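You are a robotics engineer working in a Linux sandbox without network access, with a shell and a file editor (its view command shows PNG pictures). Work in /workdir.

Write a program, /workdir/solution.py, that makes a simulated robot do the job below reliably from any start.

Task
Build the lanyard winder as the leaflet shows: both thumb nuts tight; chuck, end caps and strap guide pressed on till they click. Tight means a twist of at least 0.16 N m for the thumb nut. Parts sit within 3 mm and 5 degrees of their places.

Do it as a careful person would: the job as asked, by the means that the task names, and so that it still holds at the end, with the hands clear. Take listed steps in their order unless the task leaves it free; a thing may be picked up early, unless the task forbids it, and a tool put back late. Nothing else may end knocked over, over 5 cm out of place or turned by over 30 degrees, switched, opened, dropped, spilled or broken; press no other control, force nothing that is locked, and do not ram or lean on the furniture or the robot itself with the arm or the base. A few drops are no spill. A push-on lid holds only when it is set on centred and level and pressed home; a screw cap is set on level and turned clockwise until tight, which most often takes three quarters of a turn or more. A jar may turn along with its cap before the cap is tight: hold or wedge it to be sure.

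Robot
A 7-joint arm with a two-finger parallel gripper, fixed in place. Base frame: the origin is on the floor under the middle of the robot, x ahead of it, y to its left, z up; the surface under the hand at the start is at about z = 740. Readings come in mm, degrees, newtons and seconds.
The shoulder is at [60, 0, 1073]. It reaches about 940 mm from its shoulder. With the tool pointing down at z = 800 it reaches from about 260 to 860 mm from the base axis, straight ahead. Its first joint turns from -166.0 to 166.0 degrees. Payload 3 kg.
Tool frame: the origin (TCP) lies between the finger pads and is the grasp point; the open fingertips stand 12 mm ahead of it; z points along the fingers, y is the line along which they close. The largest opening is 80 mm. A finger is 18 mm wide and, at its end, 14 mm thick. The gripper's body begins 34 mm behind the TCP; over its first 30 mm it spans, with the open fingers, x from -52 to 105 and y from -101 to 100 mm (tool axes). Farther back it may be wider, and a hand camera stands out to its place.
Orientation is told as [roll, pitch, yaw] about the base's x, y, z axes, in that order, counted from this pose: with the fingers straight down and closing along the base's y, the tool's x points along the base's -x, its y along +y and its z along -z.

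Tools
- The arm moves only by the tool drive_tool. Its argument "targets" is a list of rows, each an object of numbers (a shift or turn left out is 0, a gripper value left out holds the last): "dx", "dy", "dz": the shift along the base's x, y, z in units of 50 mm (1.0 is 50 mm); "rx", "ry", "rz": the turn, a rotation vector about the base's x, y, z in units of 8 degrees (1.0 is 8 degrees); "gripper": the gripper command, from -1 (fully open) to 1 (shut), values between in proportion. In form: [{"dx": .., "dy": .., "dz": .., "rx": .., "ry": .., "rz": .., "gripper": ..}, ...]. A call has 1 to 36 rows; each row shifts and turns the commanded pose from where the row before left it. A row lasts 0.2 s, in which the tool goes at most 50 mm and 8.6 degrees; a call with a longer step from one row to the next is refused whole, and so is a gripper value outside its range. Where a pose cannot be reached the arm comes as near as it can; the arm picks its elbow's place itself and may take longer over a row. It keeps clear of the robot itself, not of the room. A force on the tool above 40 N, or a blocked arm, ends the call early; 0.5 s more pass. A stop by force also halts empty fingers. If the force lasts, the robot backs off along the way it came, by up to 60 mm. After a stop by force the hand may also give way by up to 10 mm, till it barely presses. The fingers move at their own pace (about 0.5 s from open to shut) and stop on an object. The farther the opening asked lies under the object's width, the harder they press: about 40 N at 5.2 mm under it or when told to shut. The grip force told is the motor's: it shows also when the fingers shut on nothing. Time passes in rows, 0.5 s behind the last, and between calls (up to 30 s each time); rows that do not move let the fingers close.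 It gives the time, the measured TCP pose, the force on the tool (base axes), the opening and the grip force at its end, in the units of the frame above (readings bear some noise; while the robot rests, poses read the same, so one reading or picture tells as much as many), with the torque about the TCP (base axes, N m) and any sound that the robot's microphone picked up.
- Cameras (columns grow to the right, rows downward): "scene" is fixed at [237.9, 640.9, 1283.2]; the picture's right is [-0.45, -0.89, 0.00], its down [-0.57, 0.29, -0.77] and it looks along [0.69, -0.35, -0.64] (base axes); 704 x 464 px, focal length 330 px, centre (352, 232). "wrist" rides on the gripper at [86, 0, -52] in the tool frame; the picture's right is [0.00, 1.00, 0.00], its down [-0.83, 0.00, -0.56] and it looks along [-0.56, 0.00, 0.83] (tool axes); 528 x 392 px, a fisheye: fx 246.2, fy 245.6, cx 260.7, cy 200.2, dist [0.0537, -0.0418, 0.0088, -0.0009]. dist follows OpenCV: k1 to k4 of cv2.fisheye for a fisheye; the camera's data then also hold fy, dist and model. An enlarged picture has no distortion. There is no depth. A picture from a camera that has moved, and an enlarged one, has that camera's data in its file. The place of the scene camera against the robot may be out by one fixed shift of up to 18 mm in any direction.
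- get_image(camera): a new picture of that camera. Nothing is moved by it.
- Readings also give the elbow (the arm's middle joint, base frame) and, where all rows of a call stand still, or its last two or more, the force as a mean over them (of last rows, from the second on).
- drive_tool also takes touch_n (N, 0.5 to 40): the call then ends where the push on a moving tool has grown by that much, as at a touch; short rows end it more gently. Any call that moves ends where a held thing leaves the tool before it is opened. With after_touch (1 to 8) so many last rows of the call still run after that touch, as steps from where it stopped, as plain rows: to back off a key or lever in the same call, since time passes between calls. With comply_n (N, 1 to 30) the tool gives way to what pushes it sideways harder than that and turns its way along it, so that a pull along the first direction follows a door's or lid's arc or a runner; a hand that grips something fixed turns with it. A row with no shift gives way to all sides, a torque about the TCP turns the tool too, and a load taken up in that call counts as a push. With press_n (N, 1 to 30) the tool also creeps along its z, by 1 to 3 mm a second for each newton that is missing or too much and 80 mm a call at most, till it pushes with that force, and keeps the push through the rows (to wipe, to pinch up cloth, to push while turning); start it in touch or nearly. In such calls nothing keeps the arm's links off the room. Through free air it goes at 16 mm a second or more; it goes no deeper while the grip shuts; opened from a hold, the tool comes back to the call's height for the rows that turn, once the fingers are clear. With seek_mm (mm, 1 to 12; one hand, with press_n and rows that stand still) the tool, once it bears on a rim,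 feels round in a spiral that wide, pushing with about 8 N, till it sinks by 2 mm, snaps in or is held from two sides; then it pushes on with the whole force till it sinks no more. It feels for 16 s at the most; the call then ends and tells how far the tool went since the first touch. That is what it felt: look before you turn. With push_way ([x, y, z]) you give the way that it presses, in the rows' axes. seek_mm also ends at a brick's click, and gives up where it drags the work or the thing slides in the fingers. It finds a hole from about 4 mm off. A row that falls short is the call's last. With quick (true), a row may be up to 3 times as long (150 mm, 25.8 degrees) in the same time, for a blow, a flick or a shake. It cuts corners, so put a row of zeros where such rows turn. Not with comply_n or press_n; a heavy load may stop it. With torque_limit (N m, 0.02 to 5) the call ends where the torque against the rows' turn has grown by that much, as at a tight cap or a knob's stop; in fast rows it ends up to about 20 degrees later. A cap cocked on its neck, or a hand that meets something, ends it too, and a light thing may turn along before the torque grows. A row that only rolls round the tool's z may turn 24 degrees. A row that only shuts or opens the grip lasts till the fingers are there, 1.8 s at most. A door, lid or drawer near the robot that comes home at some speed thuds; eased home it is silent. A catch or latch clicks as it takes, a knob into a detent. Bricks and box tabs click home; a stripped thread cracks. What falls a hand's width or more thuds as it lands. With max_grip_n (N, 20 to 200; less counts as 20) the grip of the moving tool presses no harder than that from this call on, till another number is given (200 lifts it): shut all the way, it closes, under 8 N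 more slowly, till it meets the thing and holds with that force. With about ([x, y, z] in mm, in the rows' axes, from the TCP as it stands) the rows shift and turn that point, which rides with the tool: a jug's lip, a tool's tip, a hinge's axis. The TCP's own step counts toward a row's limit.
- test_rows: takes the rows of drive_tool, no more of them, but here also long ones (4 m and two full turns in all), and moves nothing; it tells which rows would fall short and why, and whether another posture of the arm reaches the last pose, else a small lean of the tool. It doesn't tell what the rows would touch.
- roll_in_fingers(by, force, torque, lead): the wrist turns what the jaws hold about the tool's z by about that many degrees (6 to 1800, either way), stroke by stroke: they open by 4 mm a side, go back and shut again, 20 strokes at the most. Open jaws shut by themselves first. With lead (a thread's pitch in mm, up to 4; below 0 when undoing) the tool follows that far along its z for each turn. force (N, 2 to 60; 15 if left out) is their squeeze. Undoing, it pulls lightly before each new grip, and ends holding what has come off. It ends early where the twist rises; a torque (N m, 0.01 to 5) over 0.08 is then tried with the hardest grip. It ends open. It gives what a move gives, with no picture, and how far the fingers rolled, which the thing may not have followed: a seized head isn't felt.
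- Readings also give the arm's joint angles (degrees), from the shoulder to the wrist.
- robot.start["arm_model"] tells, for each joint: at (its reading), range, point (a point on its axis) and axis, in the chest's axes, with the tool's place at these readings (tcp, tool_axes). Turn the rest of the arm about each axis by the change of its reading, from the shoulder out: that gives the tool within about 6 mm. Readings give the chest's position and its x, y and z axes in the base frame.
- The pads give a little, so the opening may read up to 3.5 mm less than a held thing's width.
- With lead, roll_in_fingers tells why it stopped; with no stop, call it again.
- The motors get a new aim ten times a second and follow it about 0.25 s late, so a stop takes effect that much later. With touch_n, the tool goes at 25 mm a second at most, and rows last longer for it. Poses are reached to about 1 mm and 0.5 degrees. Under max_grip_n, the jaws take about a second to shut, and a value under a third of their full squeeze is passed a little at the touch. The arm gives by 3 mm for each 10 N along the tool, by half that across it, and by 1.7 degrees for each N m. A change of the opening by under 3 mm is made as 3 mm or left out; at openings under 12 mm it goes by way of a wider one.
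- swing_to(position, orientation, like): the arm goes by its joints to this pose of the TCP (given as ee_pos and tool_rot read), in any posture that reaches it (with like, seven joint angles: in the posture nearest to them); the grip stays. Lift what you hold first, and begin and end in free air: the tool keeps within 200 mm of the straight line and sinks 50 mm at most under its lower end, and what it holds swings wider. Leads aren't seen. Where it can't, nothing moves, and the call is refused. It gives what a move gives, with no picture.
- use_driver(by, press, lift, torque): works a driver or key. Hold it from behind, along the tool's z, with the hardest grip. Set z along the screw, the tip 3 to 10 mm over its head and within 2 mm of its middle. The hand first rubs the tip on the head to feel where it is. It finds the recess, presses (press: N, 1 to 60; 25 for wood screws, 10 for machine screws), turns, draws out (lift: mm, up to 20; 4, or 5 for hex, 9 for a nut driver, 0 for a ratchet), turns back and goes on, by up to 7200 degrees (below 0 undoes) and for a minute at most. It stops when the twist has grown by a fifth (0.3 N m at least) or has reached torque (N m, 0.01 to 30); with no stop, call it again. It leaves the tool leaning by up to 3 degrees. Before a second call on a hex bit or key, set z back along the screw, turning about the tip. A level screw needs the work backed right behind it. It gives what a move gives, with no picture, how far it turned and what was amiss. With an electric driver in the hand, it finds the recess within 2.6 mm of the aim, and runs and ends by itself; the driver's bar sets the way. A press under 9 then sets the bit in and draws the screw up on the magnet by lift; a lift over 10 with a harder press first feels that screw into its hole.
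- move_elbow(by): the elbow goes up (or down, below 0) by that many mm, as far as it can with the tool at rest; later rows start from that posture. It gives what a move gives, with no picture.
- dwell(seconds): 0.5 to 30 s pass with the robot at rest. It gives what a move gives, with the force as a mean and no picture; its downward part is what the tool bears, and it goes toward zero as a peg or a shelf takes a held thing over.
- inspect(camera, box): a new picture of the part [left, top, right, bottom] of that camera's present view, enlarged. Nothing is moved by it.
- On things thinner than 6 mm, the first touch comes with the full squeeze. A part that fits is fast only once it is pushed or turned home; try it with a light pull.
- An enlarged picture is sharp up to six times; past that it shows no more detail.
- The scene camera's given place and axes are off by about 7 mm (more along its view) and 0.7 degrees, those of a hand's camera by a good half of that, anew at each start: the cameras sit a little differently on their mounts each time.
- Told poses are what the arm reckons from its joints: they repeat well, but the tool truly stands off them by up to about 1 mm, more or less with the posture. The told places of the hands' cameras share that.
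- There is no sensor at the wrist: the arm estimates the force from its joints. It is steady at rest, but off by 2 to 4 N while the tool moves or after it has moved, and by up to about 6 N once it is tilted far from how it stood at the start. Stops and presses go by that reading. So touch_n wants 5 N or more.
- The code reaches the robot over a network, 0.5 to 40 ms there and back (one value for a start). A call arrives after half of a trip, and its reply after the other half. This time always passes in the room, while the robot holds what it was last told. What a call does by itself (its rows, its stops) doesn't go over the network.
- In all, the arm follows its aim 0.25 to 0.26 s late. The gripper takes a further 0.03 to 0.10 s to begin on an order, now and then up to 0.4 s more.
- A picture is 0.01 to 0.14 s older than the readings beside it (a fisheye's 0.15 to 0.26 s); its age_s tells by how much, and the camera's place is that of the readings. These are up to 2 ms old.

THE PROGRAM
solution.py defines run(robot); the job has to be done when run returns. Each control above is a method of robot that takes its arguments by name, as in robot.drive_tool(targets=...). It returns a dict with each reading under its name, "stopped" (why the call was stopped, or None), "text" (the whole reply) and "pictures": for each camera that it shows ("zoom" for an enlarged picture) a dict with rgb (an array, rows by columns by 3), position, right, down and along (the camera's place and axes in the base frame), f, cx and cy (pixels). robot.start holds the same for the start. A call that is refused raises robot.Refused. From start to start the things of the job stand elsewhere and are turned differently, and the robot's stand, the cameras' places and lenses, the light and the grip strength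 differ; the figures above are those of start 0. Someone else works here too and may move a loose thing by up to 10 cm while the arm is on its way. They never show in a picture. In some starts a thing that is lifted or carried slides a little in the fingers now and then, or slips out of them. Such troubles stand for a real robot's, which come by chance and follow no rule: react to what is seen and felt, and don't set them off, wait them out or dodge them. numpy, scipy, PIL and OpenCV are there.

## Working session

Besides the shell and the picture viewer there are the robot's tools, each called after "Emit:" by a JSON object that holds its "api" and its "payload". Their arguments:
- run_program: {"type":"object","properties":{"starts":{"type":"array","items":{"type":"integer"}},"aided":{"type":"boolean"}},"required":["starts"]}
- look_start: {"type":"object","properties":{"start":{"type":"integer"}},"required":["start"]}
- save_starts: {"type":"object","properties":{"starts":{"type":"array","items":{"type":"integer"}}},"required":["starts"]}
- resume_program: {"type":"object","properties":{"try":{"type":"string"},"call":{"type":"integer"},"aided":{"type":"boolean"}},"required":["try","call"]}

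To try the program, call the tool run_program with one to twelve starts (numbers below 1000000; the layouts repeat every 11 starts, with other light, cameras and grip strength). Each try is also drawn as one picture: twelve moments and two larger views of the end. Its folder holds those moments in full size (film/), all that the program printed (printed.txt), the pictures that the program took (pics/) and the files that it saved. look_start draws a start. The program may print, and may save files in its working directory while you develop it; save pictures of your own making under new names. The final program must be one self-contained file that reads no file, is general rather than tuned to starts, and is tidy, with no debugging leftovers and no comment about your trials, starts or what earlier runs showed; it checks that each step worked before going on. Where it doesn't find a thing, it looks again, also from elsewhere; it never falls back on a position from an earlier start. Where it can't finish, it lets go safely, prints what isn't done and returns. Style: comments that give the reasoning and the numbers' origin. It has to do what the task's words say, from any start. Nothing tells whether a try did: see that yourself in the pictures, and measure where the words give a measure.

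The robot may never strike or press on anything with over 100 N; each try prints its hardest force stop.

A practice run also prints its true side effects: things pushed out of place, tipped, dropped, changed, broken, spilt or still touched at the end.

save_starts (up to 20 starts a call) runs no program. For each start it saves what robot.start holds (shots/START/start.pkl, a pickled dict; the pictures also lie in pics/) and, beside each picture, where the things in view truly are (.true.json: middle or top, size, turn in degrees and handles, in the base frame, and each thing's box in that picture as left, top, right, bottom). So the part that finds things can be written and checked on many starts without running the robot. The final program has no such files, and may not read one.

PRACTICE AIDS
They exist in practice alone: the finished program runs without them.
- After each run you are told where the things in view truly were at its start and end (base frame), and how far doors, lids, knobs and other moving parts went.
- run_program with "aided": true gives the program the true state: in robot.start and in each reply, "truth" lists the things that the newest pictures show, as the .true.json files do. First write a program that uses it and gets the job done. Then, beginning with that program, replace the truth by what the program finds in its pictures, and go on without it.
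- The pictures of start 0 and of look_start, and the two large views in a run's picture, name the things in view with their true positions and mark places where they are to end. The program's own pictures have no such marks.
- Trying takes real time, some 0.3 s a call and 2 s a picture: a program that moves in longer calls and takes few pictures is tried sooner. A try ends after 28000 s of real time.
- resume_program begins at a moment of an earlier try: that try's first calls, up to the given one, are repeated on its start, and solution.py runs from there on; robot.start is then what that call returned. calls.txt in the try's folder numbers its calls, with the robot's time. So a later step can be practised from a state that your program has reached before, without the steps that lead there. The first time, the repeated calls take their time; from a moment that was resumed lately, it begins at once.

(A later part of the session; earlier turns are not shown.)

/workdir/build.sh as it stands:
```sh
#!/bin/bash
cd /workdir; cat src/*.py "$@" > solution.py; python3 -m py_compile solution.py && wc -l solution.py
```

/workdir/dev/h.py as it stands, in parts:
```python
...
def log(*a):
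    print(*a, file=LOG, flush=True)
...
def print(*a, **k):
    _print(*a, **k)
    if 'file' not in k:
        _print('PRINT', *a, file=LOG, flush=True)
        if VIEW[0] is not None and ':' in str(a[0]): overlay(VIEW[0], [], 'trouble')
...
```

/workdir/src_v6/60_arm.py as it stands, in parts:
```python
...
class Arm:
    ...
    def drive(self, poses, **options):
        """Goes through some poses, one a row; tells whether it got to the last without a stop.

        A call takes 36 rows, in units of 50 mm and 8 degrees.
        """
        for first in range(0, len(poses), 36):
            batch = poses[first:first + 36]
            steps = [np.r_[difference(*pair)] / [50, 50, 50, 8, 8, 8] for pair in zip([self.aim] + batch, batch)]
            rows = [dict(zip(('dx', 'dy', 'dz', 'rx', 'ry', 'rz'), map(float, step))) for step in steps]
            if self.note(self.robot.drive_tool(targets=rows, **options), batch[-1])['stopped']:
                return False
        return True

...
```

Emit:
{"api": "run_program", "payload": {"starts": [212,213,214,215,216,217,218,219,220,221,222,223]}}

```text
start 212: the program ran to its end; ended at 1386 s after 777 calls; force stops 0; side effects: none; picture: runs/040_start212/film.png
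truly, at the start (base frame, mm): brass bush middle [698.0, -100.0, 745.0], turned 102.0 degrees; brass bush middle [548.0, -237.0, 745.0], turned 4.0 degrees; brass bush middle [398.0, -309.0, 745.0], turned 121.0 degrees; crank wheel middle [902.0, -291.0, 765.0], turned 21.0 degrees; white gear middle [807.0, -47.0, 752.0], turned 124.0 degrees; blue gear middle [619.0, -161.0, 756.0], turned -150.0 degrees; guide roller middle [580.0, -554.0, 754.0], turned 5.0 degrees; guide roller middle [441.0, -635.0, 754.0], turned 92.0 degrees; guide roller middle [312.0, -376.0, 754.0], turned -95.0 degrees; thumb nut middle [211.0, -453.0, 747.0], turned -14.0 degrees; thumb nut middle [344.0, -536.0, 747.0], turned 30.0 degrees; card chuck middle [288.0, -814.0, 752.0], turned 18.0 degrees; end cap middle [360.0, -600.0, 747.0], turned -114.0 degrees; end cap middle [275.0, -501.0, 747.0], turned 25.0 degrees; end cap middle [451.0, -702.0, 747.0], turned 26.0 degrees; strap guide middle [161.0, -728.0, 750.0], turned -157.0 degrees
truly, at the end (base frame, mm): crank wheel middle [629.0, -318.0, 790.0], turned -135.0 degrees; white gear middle [574.0, -374.0, 777.0], turned 169.0 degrees; blue gear middle [542.0, -406.0, 781.0], turned 72.0 degrees; guide roller middle [475.0, -429.0, 826.0], turned 60.0 degrees; guide roller middle [442.0, -463.0, 826.0], turned 139.0 degrees; guide roller middle [500.0, -487.0, 826.0], turned -89.0 degrees; thumb nut middle [574.0, -374.0, 797.0], turned 47.0 degrees; thumb nut middle [629.0, -318.0, 797.0], turned 54.0 degrees; card chuck middle [542.0, -406.0, 810.0], turned 45.0 degrees; end cap middle [476.0, -429.0, 848.0], turned -89.0 degrees; end cap middle [500.0, -487.0, 848.0], turned 51.0 degrees; end cap middle [442.0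, -463.0, 848.0], turned 142.0 degrees; strap guide middle [463.0, -524.0, 821.0], turned -134.0 degrees; winder base middle [551.0, -396.0, 795.0], turned -135.0 degrees; winder leaflet middle [729.0, -597.0, 873.0], turned -134.0 degrees
The winder is built: every part was seen on its seat, the nuts are tight and the push fits are home.

start 213: the program ran to its end; ended at 1550 s after 893 calls; force stops 0; side effects: none; picture: runs/040_start213/film.png
truly, at the start (base frame, mm): brass bush middle [463.0, 216.0, 745.0], turned -148.0 degrees; brass bush middle [441.0, 11.0, 745.0], turned -2.0 degrees; brass bush middle [718.0, 268.0, 745.0], turned -5.0 degrees; crank wheel middle [824.0, 417.0, 765.0], turned -38.0 degrees; white gear middle [580.0, 412.0, 752.0], turned -96.0 degrees; blue gear middle [573.0, 554.0, 756.0], turned -33.0 degrees; guide roller middle [785.0, -166.0, 754.0], turned 2.0 degrees; guide roller middle [642.0, -195.0, 754.0], turned -2.0 degrees; guide roller middle [589.0, -213.0, 754.0], turned 135.0 degrees; thumb nut middle [495.0, -73.0, 747.0], turned 39.0 degrees; thumb nut middle [665.0, -433.0, 747.0], turned -77.0 degrees; card chuck middle [471.0, -294.0, 752.0], turned 165.0 degrees; end cap middle [762.0, 17.0, 747.0], turned -144.0 degrees; end cap middle [744.0, -103.0, 747.0], turned 128.0 degrees; end cap middle [561.0, -410.0, 747.0], turned 5.0 degrees; strap guide middle [698.0, -365.0, 750.0], turned 38.0 degrees
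truly, at the end (base frame, mm): crank wheel middle [620.0, 170.0, 790.0], turned -89.0 degrees; white gear middle [620.0, 91.0, 777.0], turned -57.0 degrees; blue gear middle [620.0, 46.0, 781.0], turned 168.0 degrees; guide roller middle [590.0, -66.0, 826.0], turned 41.0 degrees; guide roller middle [590.0, -17.0, 826.0], turned 7.0 degrees; guide roller middle [648.0, -41.0, 826.0], turned 155.0 degrees; thumb nut middle [620.0, 170.0, 797.0], turned 76.0 degrees; thumb nut middle [620.0, 91.0, 797.0], turned 24.0 degrees; card chuck middle [620.0, 46.0, 810.0], turned 90.0 degrees; end cap middle [648.0, -41.0, 848.0], turned -134.0 degrees; end cap middle [590.0, -17.0, 848.0], turned 104.0 degrees; end cap middle [590.0, -65.0, 848.0], turned 63.0 degrees; strap guide middle [648.0, -93.0, 821.0], turned -90.0 degrees; winder base middle [620.0, 60.0, 795.0], turned -90.0 degrees; winder leaflet middle [885.0, 102.0, 873.0], turned -90.0 degrees
brass bush on gear post 2: the brass bush left the fingers
crank wheel on gear post 1: the crank wheel left the fingers
chuck on the blue gear: the chuck left the fingers
The winder is built: every part was seen on its seat, the nuts are tight and the push fits are home.

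start 214: the program ran to its end; ended at 1404 s after 783 calls; force stops 0; side effects: none; picture: runs/040_start214/film.png
truly, at the start (base frame, mm): brass bush middle [636.0, 551.0, 745.0], turned 77.0 degrees; brass bush middle [459.0, 293.0, 745.0], turned 173.0 degrees; brass bush middle [746.0, 234.0, 745.0], turned 60.0 degrees; crank wheel middle [792.0, 486.0, 765.0], turned 164.0 degrees; white gear middle [483.0, 428.0, 752.0], turned 51.0 degrees; blue gear middle [621.0, 618.0, 756.0], turned 122.0 degrees; guide roller middle [519.0, -79.0, 754.0], turned -113.0 degrees; guide roller middle [729.0, -69.0, 754.0], turned -26.0 degrees; guide roller middle [632.0, -277.0, 754.0], turned -155.0 degrees; thumb nut middle [617.0, -150.0, 747.0], turned -150.0 degrees; thumb nut middle [464.0, -264.0, 747.0], turned -152.0 degrees; card chuck middle [448.0, -126.0, 752.0], turned 15.0 degrees; end cap middle [733.0, 69.0, 747.0], turned -73.0 degrees; end cap middle [731.0, 18.0, 747.0], turned 28.0 degrees; end cap middle [596.0, -72.0, 747.0], turned -89.0 degrees; strap guide middle [691.0, -293.0, 750.0], turned 38.0 degrees
truly, at the end (base frame, mm): crank wheel middle [620.0, 270.0, 790.0], turned -91.0 degrees; white gear middle [619.0, 191.0, 777.0], turned 82.0 degrees; blue gear middle [620.0, 146.0, 781.0], turned 137.0 degrees; guide roller middle [648.0, 59.0, 826.0], turned -93.0 degrees; guide roller middle [590.0, 83.0, 826.0], turned 4.0 degrees; guide roller middle [590.0, 35.0, 826.0], turned -85.0 degrees; thumb nut middle [620.0, 270.0, 797.0], turned -100.0 degrees; thumb nut middle [620.0, 191.0, 797.0], turned -92.0 degrees; card chuck middle [620.0, 146.0, 810.0], turned 90.0 degrees; end cap middle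 [648.0, 59.0, 848.0], turned -22.0 degrees; end cap middle [590.0, 35.0, 848.0], turned 39.0 degrees; end cap middle [590.0, 83.0, 848.0], turned -99.0 degrees; strap guide middle [648.0, 7.0, 821.0], turned -90.0 degrees; winder base middle [620.0, 160.0, 795.0], turned -90.0 degrees; winder leaflet middle [879.0, 165.0, 873.0], turned -90.0 degrees
The winder is built: every part was seen on its seat, the nuts are tight and the push fits are home.

start 215: the program ran to its end; ended at 1396 s after 806 calls; force stops 1, the hardest at 40 N; side effects: none; picture: runs/040_start215/film.png
truly, at the start (base frame, mm): brass bush middle [502.0, 55.0, 745.0], turned -63.0 degrees; brass bush middle [442.0, 195.0, 745.0], turned -32.0 degrees; brass bush middle [536.0, 440.0, 745.0], turned 87.0 degrees; crank wheel middle [738.0, 415.0, 765.0], turned -89.0 degrees; white gear middle [591.0, 271.0, 752.0], turned -50.0 degrees; blue gear middle [503.0, 303.0, 756.0], turned -21.0 degrees; guide roller middle [618.0, -254.0, 754.0], turned -125.0 degrees; guide roller middle [703.0, -219.0, 754.0], turned -65.0 degrees; guide roller middle [492.0, -298.0, 754.0], turned 122.0 degrees; thumb nut middle [737.0, -288.0, 747.0], turned 168.0 degrees; thumb nut middle [395.0, -285.0, 747.0], turned -8.0 degrees; card chuck middle [508.0, -489.0, 752.0], turned 81.0 degrees; end cap middle [535.0, -238.0, 747.0], turned -96.0 degrees; end cap middle [526.0, -388.0, 747.0], turned 156.0 degrees; strap guide middle [653.0, -328.0, 750.0], turned 72.0 degrees
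truly, at the end (base frame, mm): crank wheel middle [620.0, 120.0, 790.0], turned -89.0 degrees; white gear middle [620.0, 42.0, 777.0], turned -11.0 degrees; blue gear middle [619.0, -4.0, 781.0], turned -139.0 degrees; guide roller middle [647.0, -91.0, 826.0], turned -125.0 degrees; guide roller middle [589.0, -67.0, 826.0], turned -25.0 degrees; guide roller middle [590.0, -115.0, 826.0], turned -178.0 degrees; thumb nut middle [620.0, 120.0, 797.0], turned -141.0 degrees; thumb nut middle [620.0, 41.0, 797.0], turned 63.0 degrees; card chuck middle [619.0, -4.0, 810.0], turned -90.0 degrees; end cap middle [648.0, -91.0, 848.0], turned -132.0 degrees; end cap middle [590.0, -67.0, 848.0], turned -99.0 degrees; end cap middle [590.0, -115.0, 848.0], turned -144.0 degrees; strap guide middle [648.0, -143.0, 821.0], turned -90.0 degrees; winder base middle [620.0, 10.0, 795.0], turned -90.0 degrees; winder leaflet middle [843.0, 58.0, 873.0], turned -95.0 degrees
brass bush on gear post 1: the brass bush is no longer where it was seen
The winder is built: every part was seen on its seat, the nuts are tight and the push fits are home.

start 216: the program ran to its end; ended at 1293 s after 722 calls; force stops 0; side effects: none; picture: runs/040_start216/film.png
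truly, at the start (base frame, mm): brass bush middle [470.0, 515.0, 745.0], turned -144.0 degrees; brass bush middle [506.0, 334.0, 745.0], turned -45.0 degrees; brass bush middle [731.0, 357.0, 745.0], turned 111.0 degrees; crank wheel middle [636.0, 556.0, 765.0], turned 143.0 degrees; white gear middle [409.0, 427.0, 752.0], turned -14.0 degrees; blue gear middle [449.0, 656.0, 756.0], turned 51.0 degrees; guide roller middle [729.0, 214.0, 754.0], turned -96.0 degrees; guide roller middle [464.0, 277.0, 754.0], turned -79.0 degrees; guide roller middle [744.0, 46.0, 754.0], turned -162.0 degrees; thumb nut middle [486.0, 118.0, 747.0], turned -176.0 degrees; thumb nut middle [606.0, -144.0, 747.0], turned 125.0 degrees; card chuck middle [688.0, -178.0, 752.0], turned -29.0 degrees; end cap middle [740.0, 157.0, 747.0], turned 136.0 degrees; end cap middle [738.0, 119.0, 747.0], turned -129.0 degrees; end cap middle [624.0, -258.0, 747.0], turned -46.0 degrees; strap guide middle [676.0, -298.0, 750.0], turned -123.0 degrees
truly, at the end (base frame, mm): crank wheel middle [619.0, 320.0, 790.0], turned -90.0 degrees; white gear middle [620.0, 241.0, 777.0], turned 14.0 degrees; blue gear middle [619.0, 196.0, 781.0], turned -96.0 degrees; guide roller middle [590.0, 133.0, 826.0], turned 5.0 degrees; guide roller middle [589.0, 84.0, 826.0], turned -70.0 degrees; guide roller middle [647.0, 109.0, 826.0], turned -152.0 degrees; thumb nut middle [619.0, 320.0, 797.0], turned -151.0 degrees; thumb nut middle [619.0, 241.0, 797.0], turned 171.0 degrees; card chuck middle [619.0, 196.0, 810.0], turned -90.0 degrees; end cap middle [648.0, 109.0, 848.0], turned 166.0 degrees; end cap middle [590.0, 133.0, 848.0], turned -130.0 degrees; end cap middle [590.0, 85.0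, 848.0], turned -6.0 degrees; strap guide middle [648.0, 57.0, 821.0], turned -90.0 degrees; winder base middle [620.0, 210.0, 795.0], turned -90.0 degrees; winder leaflet middle [870.0, 297.0, 873.0], turned -91.0 degrees
The winder is built: every part was seen on its seat, the nuts are tight and the push fits are home.

start 217: the program ran to its end; ended at 1344 s after 734 calls; force stops 0; side effects: none; picture: runs/040_start217/film.png
truly, at the start (base frame, mm): brass bush middle [625.0, -52.0, 745.0], turned 127.0 degrees; brass bush middle [775.0, -41.0, 745.0], turned -21.0 degrees; brass bush middle [553.0, -131.0, 745.0], turned -16.0 degrees; crank wheel middle [900.0, -221.0, 765.0], turned -62.0 degrees; white gear middle [889.0, -15.0, 752.0], turned -124.0 degrees; blue gear middle [707.0, 74.0, 756.0], turned -145.0 degrees; guide roller middle [718.0, -373.0, 754.0], turned 51.0 degrees; guide roller middle [382.0, -632.0, 754.0], turned 89.0 degrees; guide roller middle [416.0, -532.0, 754.0], turned -87.0 degrees; thumb nut middle [472.0, -211.0, 747.0], turned -110.0 degrees; thumb nut middle [339.0, -347.0, 747.0], turned -70.0 degrees; card chuck middle [337.0, -703.0, 752.0], turned 143.0 degrees; end cap middle [673.0, -441.0, 747.0], turned -24.0 degrees; end cap middle [458.0, -642.0, 747.0], turned -144.0 degrees; end cap middle [467.0, -495.0, 747.0], turned -103.0 degrees; strap guide middle [205.0, -548.0, 750.0], turned 43.0 degrees
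truly, at the end (base frame, mm): crank wheel middle [700.0, -247.0, 790.0], turned -135.0 degrees; white gear middle [644.0, -303.0, 777.0], turned -55.0 degrees; blue gear middle [612.0, -335.0, 781.0], turned 70.0 degrees; guide roller middle [546.0, -359.0, 826.0], turned 145.0 degrees; guide roller middle [512.0, -393.0, 826.0], turned 135.0 degrees; guide roller middle [570.0, -416.0, 826.0], turned -61.0 degrees; thumb nut middle [699.0, -247.0, 797.0], turned -91.0 degrees; thumb nut middle [644.0, -303.0, 797.0], turned -32.0 degrees; card chuck middle [612.0, -335.0, 810.0], turned 45.0 degrees; end cap middle [571.0, -416.0, 848.0], turned 0.0 degrees; end cap middle [512.0, -393.0, 848.0], turned -108.0 degrees; end cap middle [546.0, -358.0, 848.0], turned -128.0 degrees; strap guide middle [534.0, -453.0, 821.0], turned -135.0 degrees; winder base middle [622.0, -325.0, 795.0], turned -135.0 degrees; winder leaflet middle [756.0, -543.0, 873.0], turned -135.0 degrees
crank wheel on gear post 1: the crank wheel is no longer where it was seen
The winder is built: every part was seen on its seat, the nuts are tight and the push fits are home.

start 218: the program ran to its end; ended at 1585 s after 911 calls; force stops 0; side effects: none; picture: runs/040_start218/film.png
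truly, at the start (base frame, mm): brass bush middle [501.0, 84.0, 745.0], turned 145.0 degrees; brass bush middle [699.0, 534.0, 745.0], turned -112.0 degrees; brass bush middle [644.0, 344.0, 745.0], turned -160.0 degrees; crank wheel middle [488.0, 281.0, 765.0], turned -159.0 degrees; white gear middle [851.0, 361.0, 752.0], turned -88.0 degrees; blue gear middle [720.0, 320.0, 756.0], turned -7.0 degrees; guide roller middle [842.0, -310.0, 754.0], turned -86.0 degrees; guide roller middle [665.0, -221.0, 754.0], turned -87.0 degrees; guide roller middle [556.0, -222.0, 754.0], turned 25.0 degrees; thumb nut middle [781.0, 81.0, 747.0], turned -152.0 degrees; thumb nut middle [728.0, -279.0, 747.0], turned 78.0 degrees; card chuck middle [585.0, -438.0, 752.0], turned -58.0 degrees; end cap middle [508.0, 21.0, 747.0], turned 112.0 degrees; end cap middle [515.0, -154.0, 747.0], turned -93.0 degrees; end cap middle [668.0, -363.0, 747.0], turned 113.0 degrees; strap guide middle [649.0, -275.0, 750.0], turned 31.0 degrees
truly, at the end (base frame, mm): crank wheel middle [670.0, 170.0, 790.0], turned -90.0 degrees; white gear middle [670.0, 92.0, 777.0], turned 171.0 degrees; blue gear middle [670.0, 46.0, 781.0], turned -121.0 degrees; guide roller middle [640.0, -65.0, 826.0], turned 144.0 degrees; guide roller middle [640.0, -17.0, 826.0], turned -88.0 degrees; guide roller middle [698.0, -41.0, 826.0], turned 45.0 degrees; thumb nut middle [670.0, 170.0, 797.0], turned -71.0 degrees; thumb nut middle [670.0, 91.0, 797.0], turned 128.0 degrees; card chuck middle [670.0, 46.0, 810.0], turned 90.0 degrees; end cap middle [698.0, -41.0, 848.0], turned 113.0 degrees; end cap middle [640.0, -17.0, 848.0], turned -63.0 degrees; end cap middle [640.0, -65.0, 848.0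], turned 164.0 degrees; strap guide middle [698.0, -93.0, 821.0], turned -90.0 degrees; winder base middle [670.0, 60.0, 795.0], turned -90.0 degrees; winder leaflet middle [929.0, 80.0, 873.0], turned -86.0 degrees
crank wheel on gear post 1: the crank wheel left the fingers
crank wheel on gear post 1: the crank wheel is no longer where it was seen
chuck on the blue gear: the chuck left the fingers
The winder is built: every part was seen on its seat, the nuts are tight and the push fits are home.

start 219: the program ran to its end; ended at 1281 s after 721 calls; force stops 0; side effects: none; picture: runs/040_start219/film.png
truly, at the start (base frame, mm): brass bush middle [607.0, 547.0, 745.0], turned 121.0 degrees; brass bush middle [538.0, 493.0, 745.0], turned 51.0 degrees; brass bush middle [456.0, 294.0, 745.0], turned -134.0 degrees; crank wheel middle [725.0, 449.0, 765.0], turned 173.0 degrees; white gear middle [380.0, 281.0, 752.0], turned 62.0 degrees; blue gear middle [709.0, 601.0, 756.0], turned -4.0 degrees; guide roller middle [722.0, -123.0, 754.0], turned 107.0 degrees; guide roller middle [663.0, -122.0, 754.0], turned -88.0 degrees; guide roller middle [745.0, 69.0, 754.0], turned -9.0 degrees; thumb nut middle [402.0, -230.0, 747.0], turned 140.0 degrees; thumb nut middle [511.0, 60.0, 747.0], turned 6.0 degrees; card chuck middle [760.0, -228.0, 752.0], turned -158.0 degrees; end cap middle [492.0, -20.0, 747.0], turned -64.0 degrees; end cap middle [472.0, -138.0, 747.0], turned -11.0 degrees; end cap middle [461.0, -243.0, 747.0], turned -64.0 degrees; strap guide middle [657.0, -211.0, 750.0], turned -146.0 degrees
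truly, at the end (base frame, mm): crank wheel middle [619.0, 220.0, 790.0], turned -89.0 degrees; white gear middle [620.0, 141.0, 777.0], turned 102.0 degrees; blue gear middle [619.0, 96.0, 781.0], turned 63.0 degrees; guide roller middle [590.0, -15.0, 826.0], turned 158.0 degrees; guide roller middle [647.0, 9.0, 826.0], turned -47.0 degrees; guide roller middle [590.0, 33.0, 826.0], turned 24.0 degrees; thumb nut middle [619.0, 141.0, 797.0], turned -159.0 degrees; thumb nut middle [619.0, 220.0, 797.0], turned 53.0 degrees; card chuck middle [619.0, 96.0, 810.0], turned 90.0 degrees; end cap middle [590.0, 33.0, 848.0], turned -63.0 degrees; end cap middle [648.0, 9.0, 848.0], turned 9.0 degrees; end cap middle [590.0, -15.0, 848.0], turned -14.0 degrees; strap guide middle [648.0, -43.0, 821.0], turned -90.0 degrees; winder base middle [620.0, 110.0, 795.0], turned -90.0 degrees; winder leaflet middle [885.0, 131.0, 873.0], turned -92.0 degrees
The winder is built: every part was seen on its seat, the nuts are tight and the push fits are home.

start 220: the program ran to its end; ended at 779 s after 464 calls; force stops 0; side effects: none; picture: runs/040_start220/film.png
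truly, at the start (base frame, mm): brass bush middle [638.0, 246.0, 745.0], turned -23.0 degrees; brass bush middle [513.0, -21.0, 745.0], turned -148.0 degrees; brass bush middle [752.0, 237.0, 745.0], turned 12.0 degrees; crank wheel middle [520.0, 312.0, 765.0], turned -171.0 degrees; white gear middle [660.0, 355.0, 752.0], turned 151.0 degrees; blue gear middle [629.0, 488.0, 756.0], turned 36.0 degrees; guide roller middle [503.0, -458.0, 754.0], turned -123.0 degrees; guide roller middle [624.0, -283.0, 754.0], turned 19.0 degrees; guide roller middle [502.0, -270.0, 754.0], turned 95.0 degrees; thumb nut middle [386.0, -165.0, 747.0], turned -88.0 degrees; thumb nut middle [452.0, -63.0, 747.0], turned 31.0 degrees; card chuck middle [711.0, -530.0, 752.0], turned -66.0 degrees; end cap middle [435.0, 70.0, 747.0], turned 94.0 degrees; end cap middle [513.0, -127.0, 747.0], turned -100.0 degrees; end cap middle [460.0, -393.0, 747.0], turned -166.0 degrees; strap guide middle [720.0, -437.0, 750.0], turned 114.0 degrees
truly, at the end (base frame, mm): crank wheel middle [616.0, 120.0, 790.0], turned -84.0 degrees; white gear middle [617.0, 42.0, 777.0], turned -153.0 degrees; blue gear middle [617.0, -4.0, 781.0], turned -111.0 degrees; guide roller middle [503.0, -458.0, 754.0], turned -123.0 degrees; guide roller middle [624.0, -283.0, 754.0], turned 19.0 degrees; guide roller middle [502.0, -270.0, 754.0], turned 95.0 degrees; thumb nut middle [617.0, 42.0, 805.0], turned -24.0 degrees; thumb nut middle [615.0, 120.0, 797.0], turned 94.0 degrees; card chuck middle [711.0, -530.0, 752.0], turned -66.0 degrees; end cap middle [435.0, 70.0, 747.0], turned 94.0 degrees; end cap middle [513.0, -127.0, 747.0], turned -100.0 degrees; end cap middle [460.0, -393.0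, 747.0], turned -166.0 degrees; strap guide middle [720.0, -437.0, 750.0], turned 114.0 degrees; winder base middle [617.0, 10.0, 795.0], turned -89.0 degrees; winder leaflet middle [882.0, 6.0, 873.0], turned -89.0 degrees
thumb nut on gear post 2: the thumb nut left the fingers
thumb nut on gear post 2: there is no room to turn the thumb nut
thumb nut on gear post 2: there is no room to turn the thumb nut
thumb nut on gear post 2: there is no room to turn the thumb nut
thumb nut on gear post 2: there is no room to turn the thumb nut
thumb nut on gear post 2: there is no room to turn the thumb nut
thumb nut on gear post 2: there is no room to turn the thumb nut
thumb nut on gear post 2: there is no room to turn the thumb nut
Stopped: thumb nut on gear post 2 failed 8 times. Not done: thumb nut on gear post 2; chuck on the blue gear; roller on roller post 1; roller on roller post 2; roller on roller post 3; end cap on roller post 1; end cap on roller post 2; end cap on roller post 3; strap guide on the square post

start 221: the program ran to its end; ended at 1398 s after 800 calls; force stops 0; side effects: none; picture: runs/040_start221/film.png
truly, at the start (base frame, mm): brass bush middle [437.0, 208.0, 745.0], turned -130.0 degrees; brass bush middle [569.0, 447.0, 745.0], turned 99.0 degrees; brass bush middle [517.0, 569.0, 745.0], turned -160.0 degrees; crank wheel middle [754.0, 483.0, 765.0], turned -113.0 degrees; white gear middle [606.0, 541.0, 752.0], turned -12.0 degrees; blue gear middle [415.0, 379.0, 756.0], turned 137.0 degrees; guide roller middle [433.0, -177.0, 754.0], turned -21.0 degrees; guide roller middle [717.0, 28.0, 754.0], turned 93.0 degrees; guide roller middle [606.0, -189.0, 754.0], turned -60.0 degrees; thumb nut middle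 [474.0, 40.0, 747.0], turned -137.0 degrees; thumb nut middle [786.0, -261.0, 747.0], turned -19.0 degrees; card chuck middle [431.0, -54.0, 752.0], turned -126.0 degrees; end cap middle [501.0, 151.0, 747.0], turned -123.0 degrees; end cap middle [534.0, -77.0, 747.0], turned -105.0 degrees; end cap middle [605.0, -142.0, 747.0], turned 153.0 degrees; strap guide middle [755.0, -124.0, 750.0], turned -95.0 degrees
truly, at the end (base frame, mm): crank wheel middle [620.0, 320.0, 790.0], turned -91.0 degrees; white gear middle [619.0, 241.0, 777.0], turned 15.0 degrees; blue gear middle [620.0, 196.0, 781.0], turned 11.0 degrees; guide roller middle [590.0, 85.0, 826.0], turned 40.0 degrees; guide roller middle [590.0, 132.0, 826.0], turned 122.0 degrees; guide roller middle [648.0, 108.0, 826.0], turned 11.0 degrees; thumb nut middle [620.0, 320.0, 797.0], turned -117.0 degrees; thumb nut middle [620.0, 241.0, 797.0], turned 32.0 degrees; card chuck middle [620.0, 196.0, 810.0], turned 90.0 degrees; end cap middle [590.0, 133.0, 848.0], turned -103.0 degrees; end cap middle [648.0, 109.0, 848.0], turned -83.0 degrees; end cap middle [590.0, 85.0, 848.0], turned -179.0 degrees; strap guide middle [648.0, 57.0, 821.0], turned -90.0 degrees; winder base middle [620.0, 210.0, 795.0], turned -90.0 degrees; winder leaflet middle [864.0, 158.0, 873.0], turned -96.0 degrees
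chuck on the blue gear: the chuck left the fingers
strap guide on the square post: the strap guide left the fingers
The winder is built: every part was seen on its seat, the nuts are tight and the push fits are home.

start 222: the program ran to its end; ended at 1372 s after 788 calls; force stops 0; side effects: none; picture: runs/040_start222/film.png
truly, at the start (base frame, mm): brass bush middle [593.0, -133.0, 745.0], turned -117.0 degrees; brass bush middle [617.0, 21.0, 745.0], turned 75.0 degrees; brass bush middle [917.0, -36.0, 745.0], turned -157.0 degrees; crank wheel middle [857.0, -139.0, 765.0], turned 155.0 degrees; white gear middle [621.0, -78.0, 752.0], turned 37.0 degrees; blue gear middle [716.0, -171.0, 756.0], turned -121.0 degrees; guide roller middle [622.0, -471.0, 754.0], turned -155.0 degrees; guide roller middle [506.0, -632.0, 754.0], turned 160.0 degrees; guide roller middle [390.0, -258.0, 754.0], turned 127.0 degrees; thumb nut middle [124.0, -614.0, 747.0], turned 147.0 degrees; thumb nut middle [478.0, -233.0, 747.0], turned 19.0 degrees; card chuck middle [361.0, -640.0, 752.0], turned -38.0 degrees; end cap middle [312.0, -481.0, 747.0], turned 34.0 degrees; end cap middle [422.0, -585.0, 747.0], turned -142.0 degrees; end cap middle [336.0, -509.0, 747.0], turned -8.0 degrees; strap guide middle [408.0, -691.0, 750.0], turned 32.0 degrees
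truly, at the end (base frame, mm): crank wheel middle [665.0, -282.0, 790.0], turned -134.0 degrees; white gear middle [609.0, -338.0, 777.0], turned 78.0 degrees; blue gear middle [577.0, -370.0, 781.0], turned 99.0 degrees; guide roller middle [511.0, -394.0, 826.0], turned -119.0 degrees; guide roller middle [477.0, -428.0, 826.0], turned -157.0 degrees; guide roller middle [535.0, -452.0, 826.0], turned 122.0 degrees; thumb nut middle [609.0, -338.0, 797.0], turned -95.0 degrees; thumb nut middle [665.0, -282.0, 797.0], turned 34.0 degrees; card chuck middle [577.0, -370.0, 810.0], turned 45.0 degrees; end cap middle [477.0, -428.0, 848.0], turned 69.0 degrees; end cap middle [535.0, -452.0, 848.0], turned -130.0 degrees; end cap middle [511.0, -394.0, 848.0], turned 17.0 degrees; strap guide middle [499.0, -488.0, 821.0], turned -135.0 degrees; winder base middle [587.0, -360.0, 795.0], turned -135.0 degrees; winder leaflet middle [790.0, -535.0, 873.0], turned -133.0 degrees
the first look round: the pictures of the plate do not agree
The winder is built: every part was seen on its seat, the nuts are tight and the push fits are home.

start 223: the program ran to its end; ended at 1365 s after 780 calls; force stops 0; side effects: none; picture: runs/040_start223/film.png
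truly, at the start (base frame, mm): brass bush middle [698.0, -100.0, 745.0], turned 102.0 degrees; brass bush middle [548.0, -237.0, 745.0], turned 4.0 degrees; brass bush middle [398.0, -309.0, 745.0], turned 121.0 degrees; crank wheel middle [902.0, -291.0, 765.0], turned 21.0 degrees; white gear middle [807.0, -47.0, 752.0], turned 124.0 degrees; blue gear middle [619.0, -161.0, 756.0], turned -150.0 degrees; guide roller middle [580.0, -554.0, 754.0], turned 5.0 degrees; guide roller middle [441.0, -635.0, 754.0], turned 92.0 degrees; guide roller middle [312.0, -376.0, 754.0], turned -95.0 degrees; thumb nut middle [211.0, -453.0, 747.0], turned -14.0 degrees; thumb nut middle [344.0, -536.0, 747.0], turned 30.0 degrees; card chuck middle [288.0, -814.0, 752.0], turned 18.0 degrees; end cap middle [360.0, -601.0, 747.0], turned -114.0 degrees; end cap middle [275.0, -501.0, 747.0], turned 25.0 degrees; end cap middle [451.0, -702.0, 747.0], turned 26.0 degrees; strap guide middle [160.0, -728.0, 750.0], turned -157.0 degrees
truly, at the end (base frame, mm): crank wheel middle [629.0, -318.0, 790.0], turned -134.0 degrees; white gear middle [574.0, -374.0, 777.0], turned 169.0 degrees; blue gear middle [542.0, -406.0, 781.0], turned 70.0 degrees; guide roller middle [475.0, -429.0, 826.0], turned 60.0 degrees; guide roller middle [442.0, -463.0, 826.0], turned 148.0 degrees; guide roller middle [500.0, -487.0, 826.0], turned -90.0 degrees; thumb nut middle [574.0, -374.0, 797.0], turned 48.0 degrees; thumb nut middle [629.0, -318.0, 797.0], turned 53.0 degrees; card chuck middle [542.0, -406.0, 810.0], turned 45.0 degrees; end cap middle [500.0, -487.0, 848.0], turned -86.0 degrees; end cap middle [476.0, -429.0, 848.0], turned 71.0 degrees; end cap middle [442.0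, -463.0, 848.0], turned 142.0 degrees; strap guide middle [463.0, -524.0, 821.0], turned 45.0 degrees; winder base middle [551.0, -396.0, 795.0], turned -135.0 degrees; winder leaflet middle [729.0, -597.0, 873.0], turned -134.0 degrees
end cap on roller post 1: the end cap is no longer where it was seen
strap guide on the square post: the strap guide left the fingers
The winder is built: every part was seen on its seat, the nuts are tight and the push fits are home.
```

```bash
cd /workdir; cat > dev/pics.py <<'E'
import glob,cv2,sys,numpy as np
d='/workdir/runs/'+sys.argv[1]; lo,hi=int(sys.argv[2]),int(sys.argv[3])
calls=[l.split() for l in open(d+'/calls.txt')]
ins=[int(c[0]) for c in calls if c[3]=='inspect']
fs=sorted(glob.glob(d+'/pics/*_zoom.png'),key=lambda f:int(f.split('/')[-1].split('_')[0]))
ims=[]
for n,f in zip(ins,fs):
    if lo<=n<=hi:
        print(n,f)
        im=cv2.imread(f)[::-1,::-1].astype(float); im=np.clip(im*150/np.percentile(im,70),0,255).astype(np.uint8)
        im=cv2.resize(im,(400,400)); cv2.putText(im,str(n),(5,390),0,0.8,(255,255,255),2); ims.append(im)
ims+=[ims[0]*0]*(-len(ims)%3)
cv2.imwrite('/workdir/v/ends.png',np.vstack([np.hstack(ims[k:k+3]) for k in range(0,len(ims),3)]))
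E
n=$(grep -n roll_in runs/040_start220/calls.txt | tail -1 | cut -d: -f1); sed -n "$n,$((n+62))p" runs/040_start220/calls.txt | tr '\n' ';' | sed 's/drive_tool/d/g'; python dev/pics.py 040_start220 $n $((n+55))
```

```text
328 633.1 s roll_in_fingers;329 634.6 s d;330 635.4 s d;331 636.4 s dwell;332 636.4 s inspect;333 637.3 s d;334 642.2 s d;335 643.2 s dwell;336 643.2 s inspect;337 644.8 s d;338 645.9 s d;339 646.6 s d;340 648.5 s d;341 649.5 s dwell;342 649.5 s inspect;343 651.1 s d;344 652.6 s d;345 654.1 s d;346 655.2 s d;347 655.9 s d;348 657.6 s d;349 658.4 s d;350 661.2 s d;351 661.9 s d;352 662.9 s dwell;353 662.9 s inspect;354 664.7 s d;355 665.8 s d;356 667.5 s d;357 673.0 s d;358 674.5 s d;359 678.8 s d;360 680.2 s d;361 685.1 s d;362 686.4 s d;363 691.6 s d;364 693.2 s d;365 694.2 s dwell;366 695.0 s d;367 697.1 s d;368 698.1 s dwell;369 698.1 s inspect;370 699.0 s d;371 700.0 s dwell;372 700.0 s inspect;373 702.2 s d;374 703.2 s dwell;375 703.2 s inspect;376 706.6 s d;377 707.6 s dwell;378 707.6 s inspect;379 711.0 s d;380 712.2 s move_elbow;381 713.2 s dwell;382 713.2 s inspect;383 714.2 s d;384 715.2 s dwell;385 715.2 s inspect;386 716.4 s dwell;387 718.0 s d;388 719.0 s dwell;389 719.0 s inspect;390 719.9 s d;332 /workdir/runs/040_start220/pics/378_zoom.png
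336 /workdir/runs/040_start220/pics/382_zoom.png
342 /workdir/runs/040_start220/pics/388_zoom.png
353 /workdir/runs/040_start220/pics/400_zoom.png
369 /workdir/runs/040_start220/pics/417_zoom.png
372 /workdir/runs/040_start220/pics/420_zoom.png
375 /workdir/runs/040_start220/pics/423_zoom.png
378 /workdir/runs/040_start220/pics/426_zoom.png
382 /workdir/runs/040_start220/pics/430_zoom.png
```

View /workdir/v/ends.png

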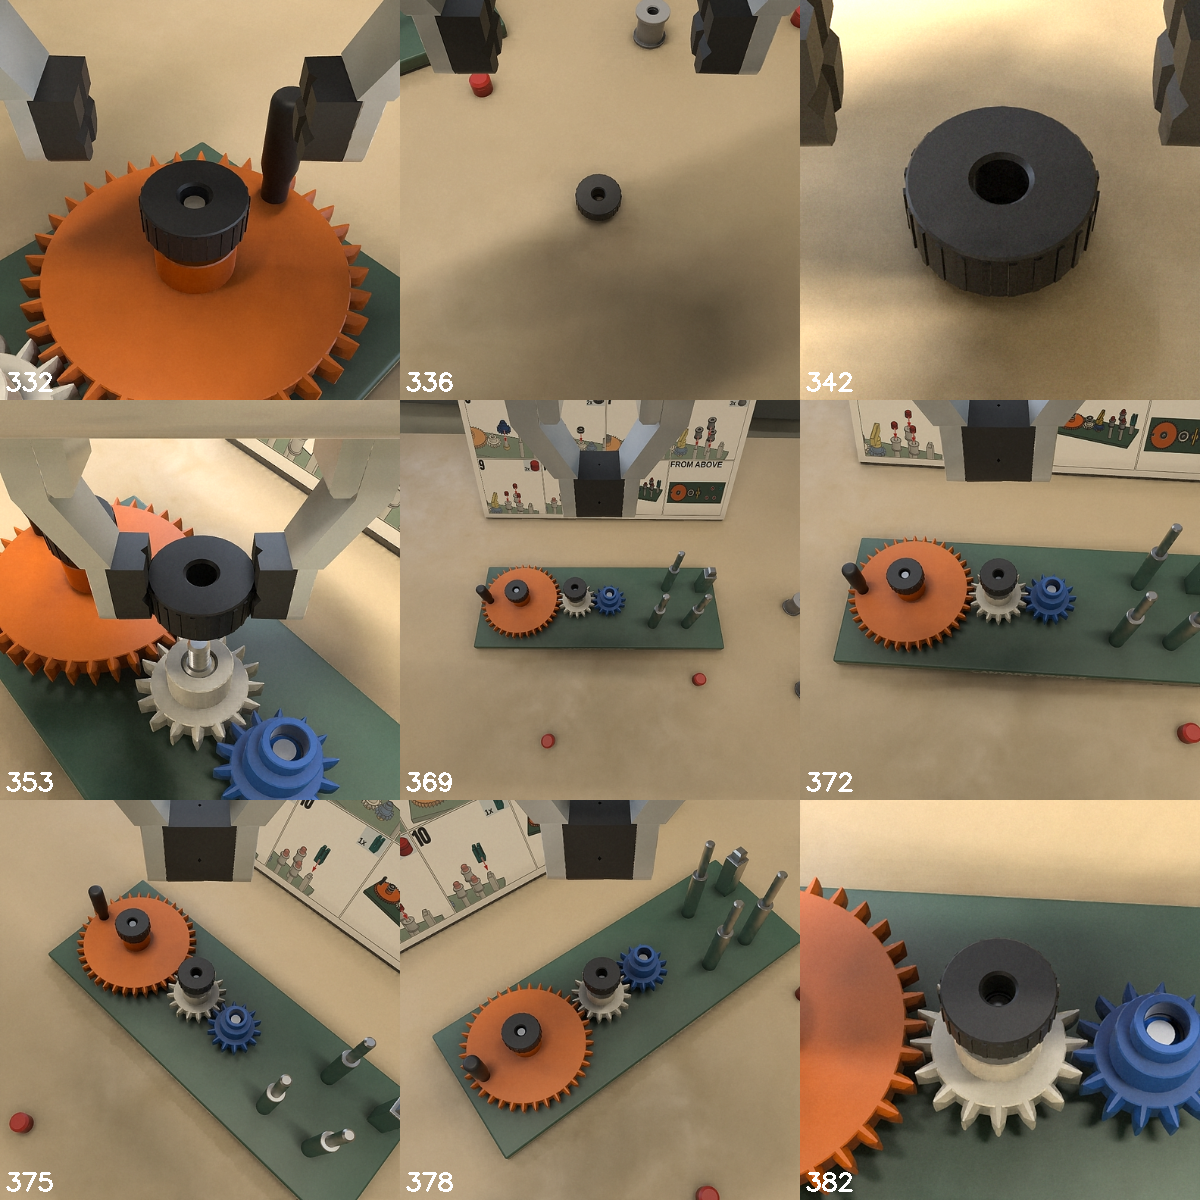

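```bash
cd /workdir && cat > dev/t27.py <<'E'
import glob,re,collections,numpy as np
S=collections.defaultdict(list)
for d in sorted(glob.glob('runs/0[23]*/log.txt')+glob.glob('runs/04*/log.txt')):
    if d<'runs/028': continue
    L=open(d).read().split('\n')
    for i,l in enumerate(L):
        if l.startswith('lined up'):
            home=float(l.split('home z')[1]); name=l[9:].split(' on ')[0]
            c=[x for x in L[i:i+8] if x.startswith('  #') and 'touch_n: 7' in x]
            if c: S[name].append((round(float(re.search(r' P\S+ \S+ (\S+)',c[0])[1])-home,1),d[5:-8]))
for k,v in S.items():
    a=np.array([x[0] for x in v]); print(k,len(a),np.percentile(a,[0,5,50,95,100]).round(1),sorted(v)[-3:])
E
python dev/t27.py; grep -h seek_mm runs/0*/log.txt | cut -c1-520 | sed 's/@j.*//' | tail -14; ./build.sh dev/h.py
```

```text
brass bush 87 [-0.5 -0.4  7.6 32.4 34.5] [(33.8, '036_start124'), (34.0, '028_start53'), (34.5, '035_start114')]
crank wheel 30 [-0.5 -0.1  0.4 23.7 23.7] [(23.6, '035_start113'), (23.7, '031_start104'), (23.7, '032_start113')]
white gear 28 [ 0.   0.   0.6 24.1 24.6] [(24.0, '035_start113'), (24.1, '036_start122'), (24.6, '033_start111')]
blue gear 26 [-0.7 -0.3  0.2 21.8 21.9] [(21.8, '028_start58'), (21.8, '031_start105'), (21.9, '028_start61')]
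thumb nut 52 [ 2.9  3.3  7.4  9.5 10.8] [(9.6, '028_start58'), (10.4, '035_start114'), (10.8, '035_start114')]
chuck 26 [-2.2 -1.   0.9  1.5  1.6] [(1.5, '031_start105'), (1.5, '031_start109'), (1.6, '032_start115')]
roller 76 [-1.1 -0.9 -0.4 35.6 38. ] [(37.1, '031_start110'), (37.4, '031_start110'), (38.0, '031_start110')]
end cap 83 [-2.1  0.5  1.   8.3  9.8] [(8.8, '035_start113'), (9.6, '035_start112'), (9.8, '032_start117')]
strap guide 27 [0.4 0.5 0.9 1.6 1.8] [(1.5, '032_start119'), (1.7, '032_start117'), (1.8, '032_start120')]
  #885 d {3 press_n: 8 seek_mm: 5 push_way: 0 0 -1} t1200 P619.6 169.5 815.0 R-0.2 -0.8 50.3 F1.8 -0.3 -0.8 T-0.08 0.06 0.25 w29.1/33 STOP the tool went since the first touch: [-0.9, -0.2, 0.1] | stopped in row 3: it sank and bears again, or is held from two sides; the commanded pose is now the measured one 
  #1013 d {3 press_n: 8 seek_mm: 5 push_way: 0 0 -1} t1381 P619.9 91.0 814.5 R0.3 -0.4 52.2 F-2.7 0.1 11.4 T-0.31 0.33 0.35 w28.4/32  the tool went since the first touch: [-0.1, -0.2, -0.4] 
  #1982 d {3 press_n: 8 seek_mm: 5 push_way: 0 0 -1} t2696 P640.6 -47.1 856.0 R0.1 15.7 19.9 F0.0 -0.4 0.7 T-0.07 -0.04 0.26 w15.1/34 STOP the tool went since the first touch: [-8.3, -6.2, -10.3] | stopped in row 3: it sank and bears again, or is held from two sides; the commanded pose is now the measured one 
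  #1023 d {3 press_n: 8 seek_mm: 5 push_way: 0 0 -1} t1421 P617.2 38.6 815.4 R-0.8 -0.5 50.4 F0.1 0.8 1.4 T-0.05 0.07 -0.01 w28.8/42 STOP the tool went since the first touch: [-0.6, 0.5, 0.1] | stopped in row 3: it sank and bears again, or is held from two sides; the commanded pose is now the measured one 
  #1402 d {3 press_n: 8 seek_mm: 5 push_way: 0 0 -1} t1952 P589.4 -116.2 830.6 R0.1 -0.1 49.7 F-1.0 0.9 1.1 T-0.03 0.05 -0.02 w21.8/43 STOP the tool went since the first touch: [0.6, 0.7, -36.6] | stopped in row 3: it sank and bears again, or is held from two sides; the commanded pose is now the measured one 
  #1492 d {3 press_n: 8 seek_mm: 5 push_way: 0 0 -1} t2073 P587.6 -68.3 857.0 R0.1 -0.7 9.9 F0.9 1.1 0.7 T-0.11 0.06 -0.05 w14.8/44 STOP the tool went since the first touch: [-0.8, -0.1, 0.2] | stopped in row 3: it sank and bears again, or is held from two sides; the commanded pose is now the measured one 
  #1589 d {3 press_n: 8 seek_mm: 5 push_way: 0 0 -1} t2203 P646.0 -92.0 857.0 R-0.3 -0.7 10.2 F-0.2 1.0 0.8 T-0.07 -0.09 0.02 w14.6/44 STOP the tool went since the first touch: [-0.9, -0.3, 0.2] | stopped in row 3: it sank and bears again, or is held from two sides; the commanded pose is now the measured one 
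  #669 d {3 press_n: 8 seek_mm: 5 push_way: 0 0 -1} t1210 P588.4 -115.6 855.6 R-0.6 -0.2 39.8 F1.6 0.5 2.3 T-0.21 0.07 -0.23 w15.2/28 STOP the tool went since the first touch: [-0.1, 0.8, 0.1] | stopped in row 3: it sank and bears again, or is held from two sides; the commanded pose is now the measured one 
  #199 d {3 press_n: 8 seek_mm: 5 push_way: 0 0 -1} t281 P620.3 241.1 788.9 R-0.1 -0.3 94.8 F0.7 1.2 3.2 T-0.24 0.36 0.34 w25.1/23 STOP the tool went since the first touch: [-0.8, -0.7, -23.6] | stopped in row 3: it sank and bears again, or is held from two sides; the commanded pose is now the measured one 
  #186 d {3 press_n: 8 seek_mm: 5 push_way: 0 0 -1} t262 P664.1 -283.5 789.8 R-0.4 -10.0 75.8 F-0.2 0.7 0.5 T-0.15 -0.2 -0.14 w25.6/25 STOP the tool went since the first touch: [-0.6, 0.5, -0.2] | stopped in row 3: it sank and bears again, or is held from two sides; the commanded pose is now the measured one 
  #609 d {3 press_n: 8 seek_mm: 5 push_way: 0 0 -1} t1129 P477.2 -427.7 829.5 R0.0 -5.2 4.6 F-1.5 1.2 -1.9 T-0.28 -0.1 -0.12 w21.8/26 STOP the tool went since the first touch: [0.5, 0.5, -0.1] | stopped in row 3: it sank and bears again, or is held from two sides; the commanded pose is now the measured one 
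  #61 d {3 press_n: 8 seek_mm: 5 push_way: 0 0 -1} t83 P629.0 -318.2 770.5 R-0.2 -0.6 -5.2 F2.0 0.8 0.8 T-0.11 0.21 0.1 w21.1/22 STOP the tool went since the first touch: [-0.4, 0.3, -0.3] | stopped in row 3: it sank and bears again, or is held from two sides; the commanded pose is now the measured one 
  #93 d {3 press_n: 8 seek_mm: 5 push_way: 0 0 -1} t127 P573.6 -373.6 770.2 R-0.4 -0.7 -5.5 F2.7 1.0 0.6 T0.12 0.39 -0.07 w20.8/23 STOP the tool went since the first touch: [-0.5, 0.5, -0.5] | stopped in row 3: it sank and bears again, or is held from two sides; the commanded pose is now the measured one 
  #609 d {3 press_n: 8 seek_mm: 5 push_way: 0 0 -1} t1122 P442.0 -463.7 829.5 R0.2 0.0 4.7 F1.6 0.9 0.4 T0.0 0.53 -0.07 w21.4/23 STOP the tool went since the first touch: [0.2, -0.4, 0.1] | stopped in row 3: it sank and bears again, or is held from two sides; the commanded pose is now the measured one 
2248 solution.py
```

Emit:
{"api": "run_program", "payload": {"starts": [220]}}

```text
start 220: the program ran to its end; ended at 1440 s after 769 calls; force stops 0; side effects: none; picture: runs/041_start220/film.png
truly, at the start (base frame, mm): brass bush middle [638.0, 246.0, 745.0], turned -23.0 degrees; brass bush middle [513.0, -21.0, 745.0], turned -148.0 degrees; brass bush middle [752.0, 237.0, 745.0], turned 12.0 degrees; crank wheel middle [520.0, 312.0, 765.0], turned -171.0 degrees; white gear middle [660.0, 355.0, 752.0], turned 151.0 degrees; blue gear middle [629.0, 488.0, 756.0], turned 36.0 degrees; guide roller middle [503.0, -458.0, 754.0], turned -123.0 degrees; guide roller middle [624.0, -283.0, 754.0], turned 19.0 degrees; guide roller middle [502.0, -270.0, 754.0], turned 95.0 degrees; thumb nut middle [386.0, -165.0, 747.0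], turned -88.0 degrees; thumb nut middle [452.0, -63.0, 747.0], turned 31.0 degrees; card chuck middle [711.0, -530.0, 752.0], turned -66.0 degrees; end cap middle [435.0, 70.0, 747.0], turned 94.0 degrees; end cap middle [513.0, -127.0, 747.0], turned -100.0 degrees; end cap middle [460.0, -393.0, 747.0], turned -166.0 degrees; strap guide middle [720.0, -437.0, 750.0], turned 114.0 degrees
truly, at the end (base frame, mm): crank wheel middle [620.0, 120.0, 790.0], turned -84.0 degrees; white gear middle [620.0, 42.0, 777.0], turned -157.0 degrees; blue gear middle [620.0, -4.0, 781.0], turned -107.0 degrees; guide roller middle [590.0, -115.0, 826.0], turned -33.0 degrees; guide roller middle [590.0, -67.0, 826.0], turned 69.0 degrees; guide roller middle [648.0, -91.0, 826.0], turned 115.0 degrees; thumb nut middle [620.0, 41.0, 797.0], turned -15.0 degrees; thumb nut middle [620.0, 120.0, 797.0], turned 93.0 degrees; card chuck middle [620.0, -4.0, 810.0], turned -90.0 degrees; end cap middle [648.0, -91.0, 848.0], turned 91.0 degrees; end cap middle [590.0, -67.0, 848.0], turned -12.0 degrees; end cap middle [590.0, -115.0, 848.0], turned -104.0 degrees; strap guide middle [648.0, -143.0, 821.0], turned -90.0 degrees; winder base middle [620.0, 10.0, 795.0], turned -90.0 degrees; winder leaflet middle [882.0, 6.0, 873.0], turned -89.0 degrees
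The winder is built: every part was seen on its seat, the nuts are tight and the push fits are home.
real 1948 cpu 105
```

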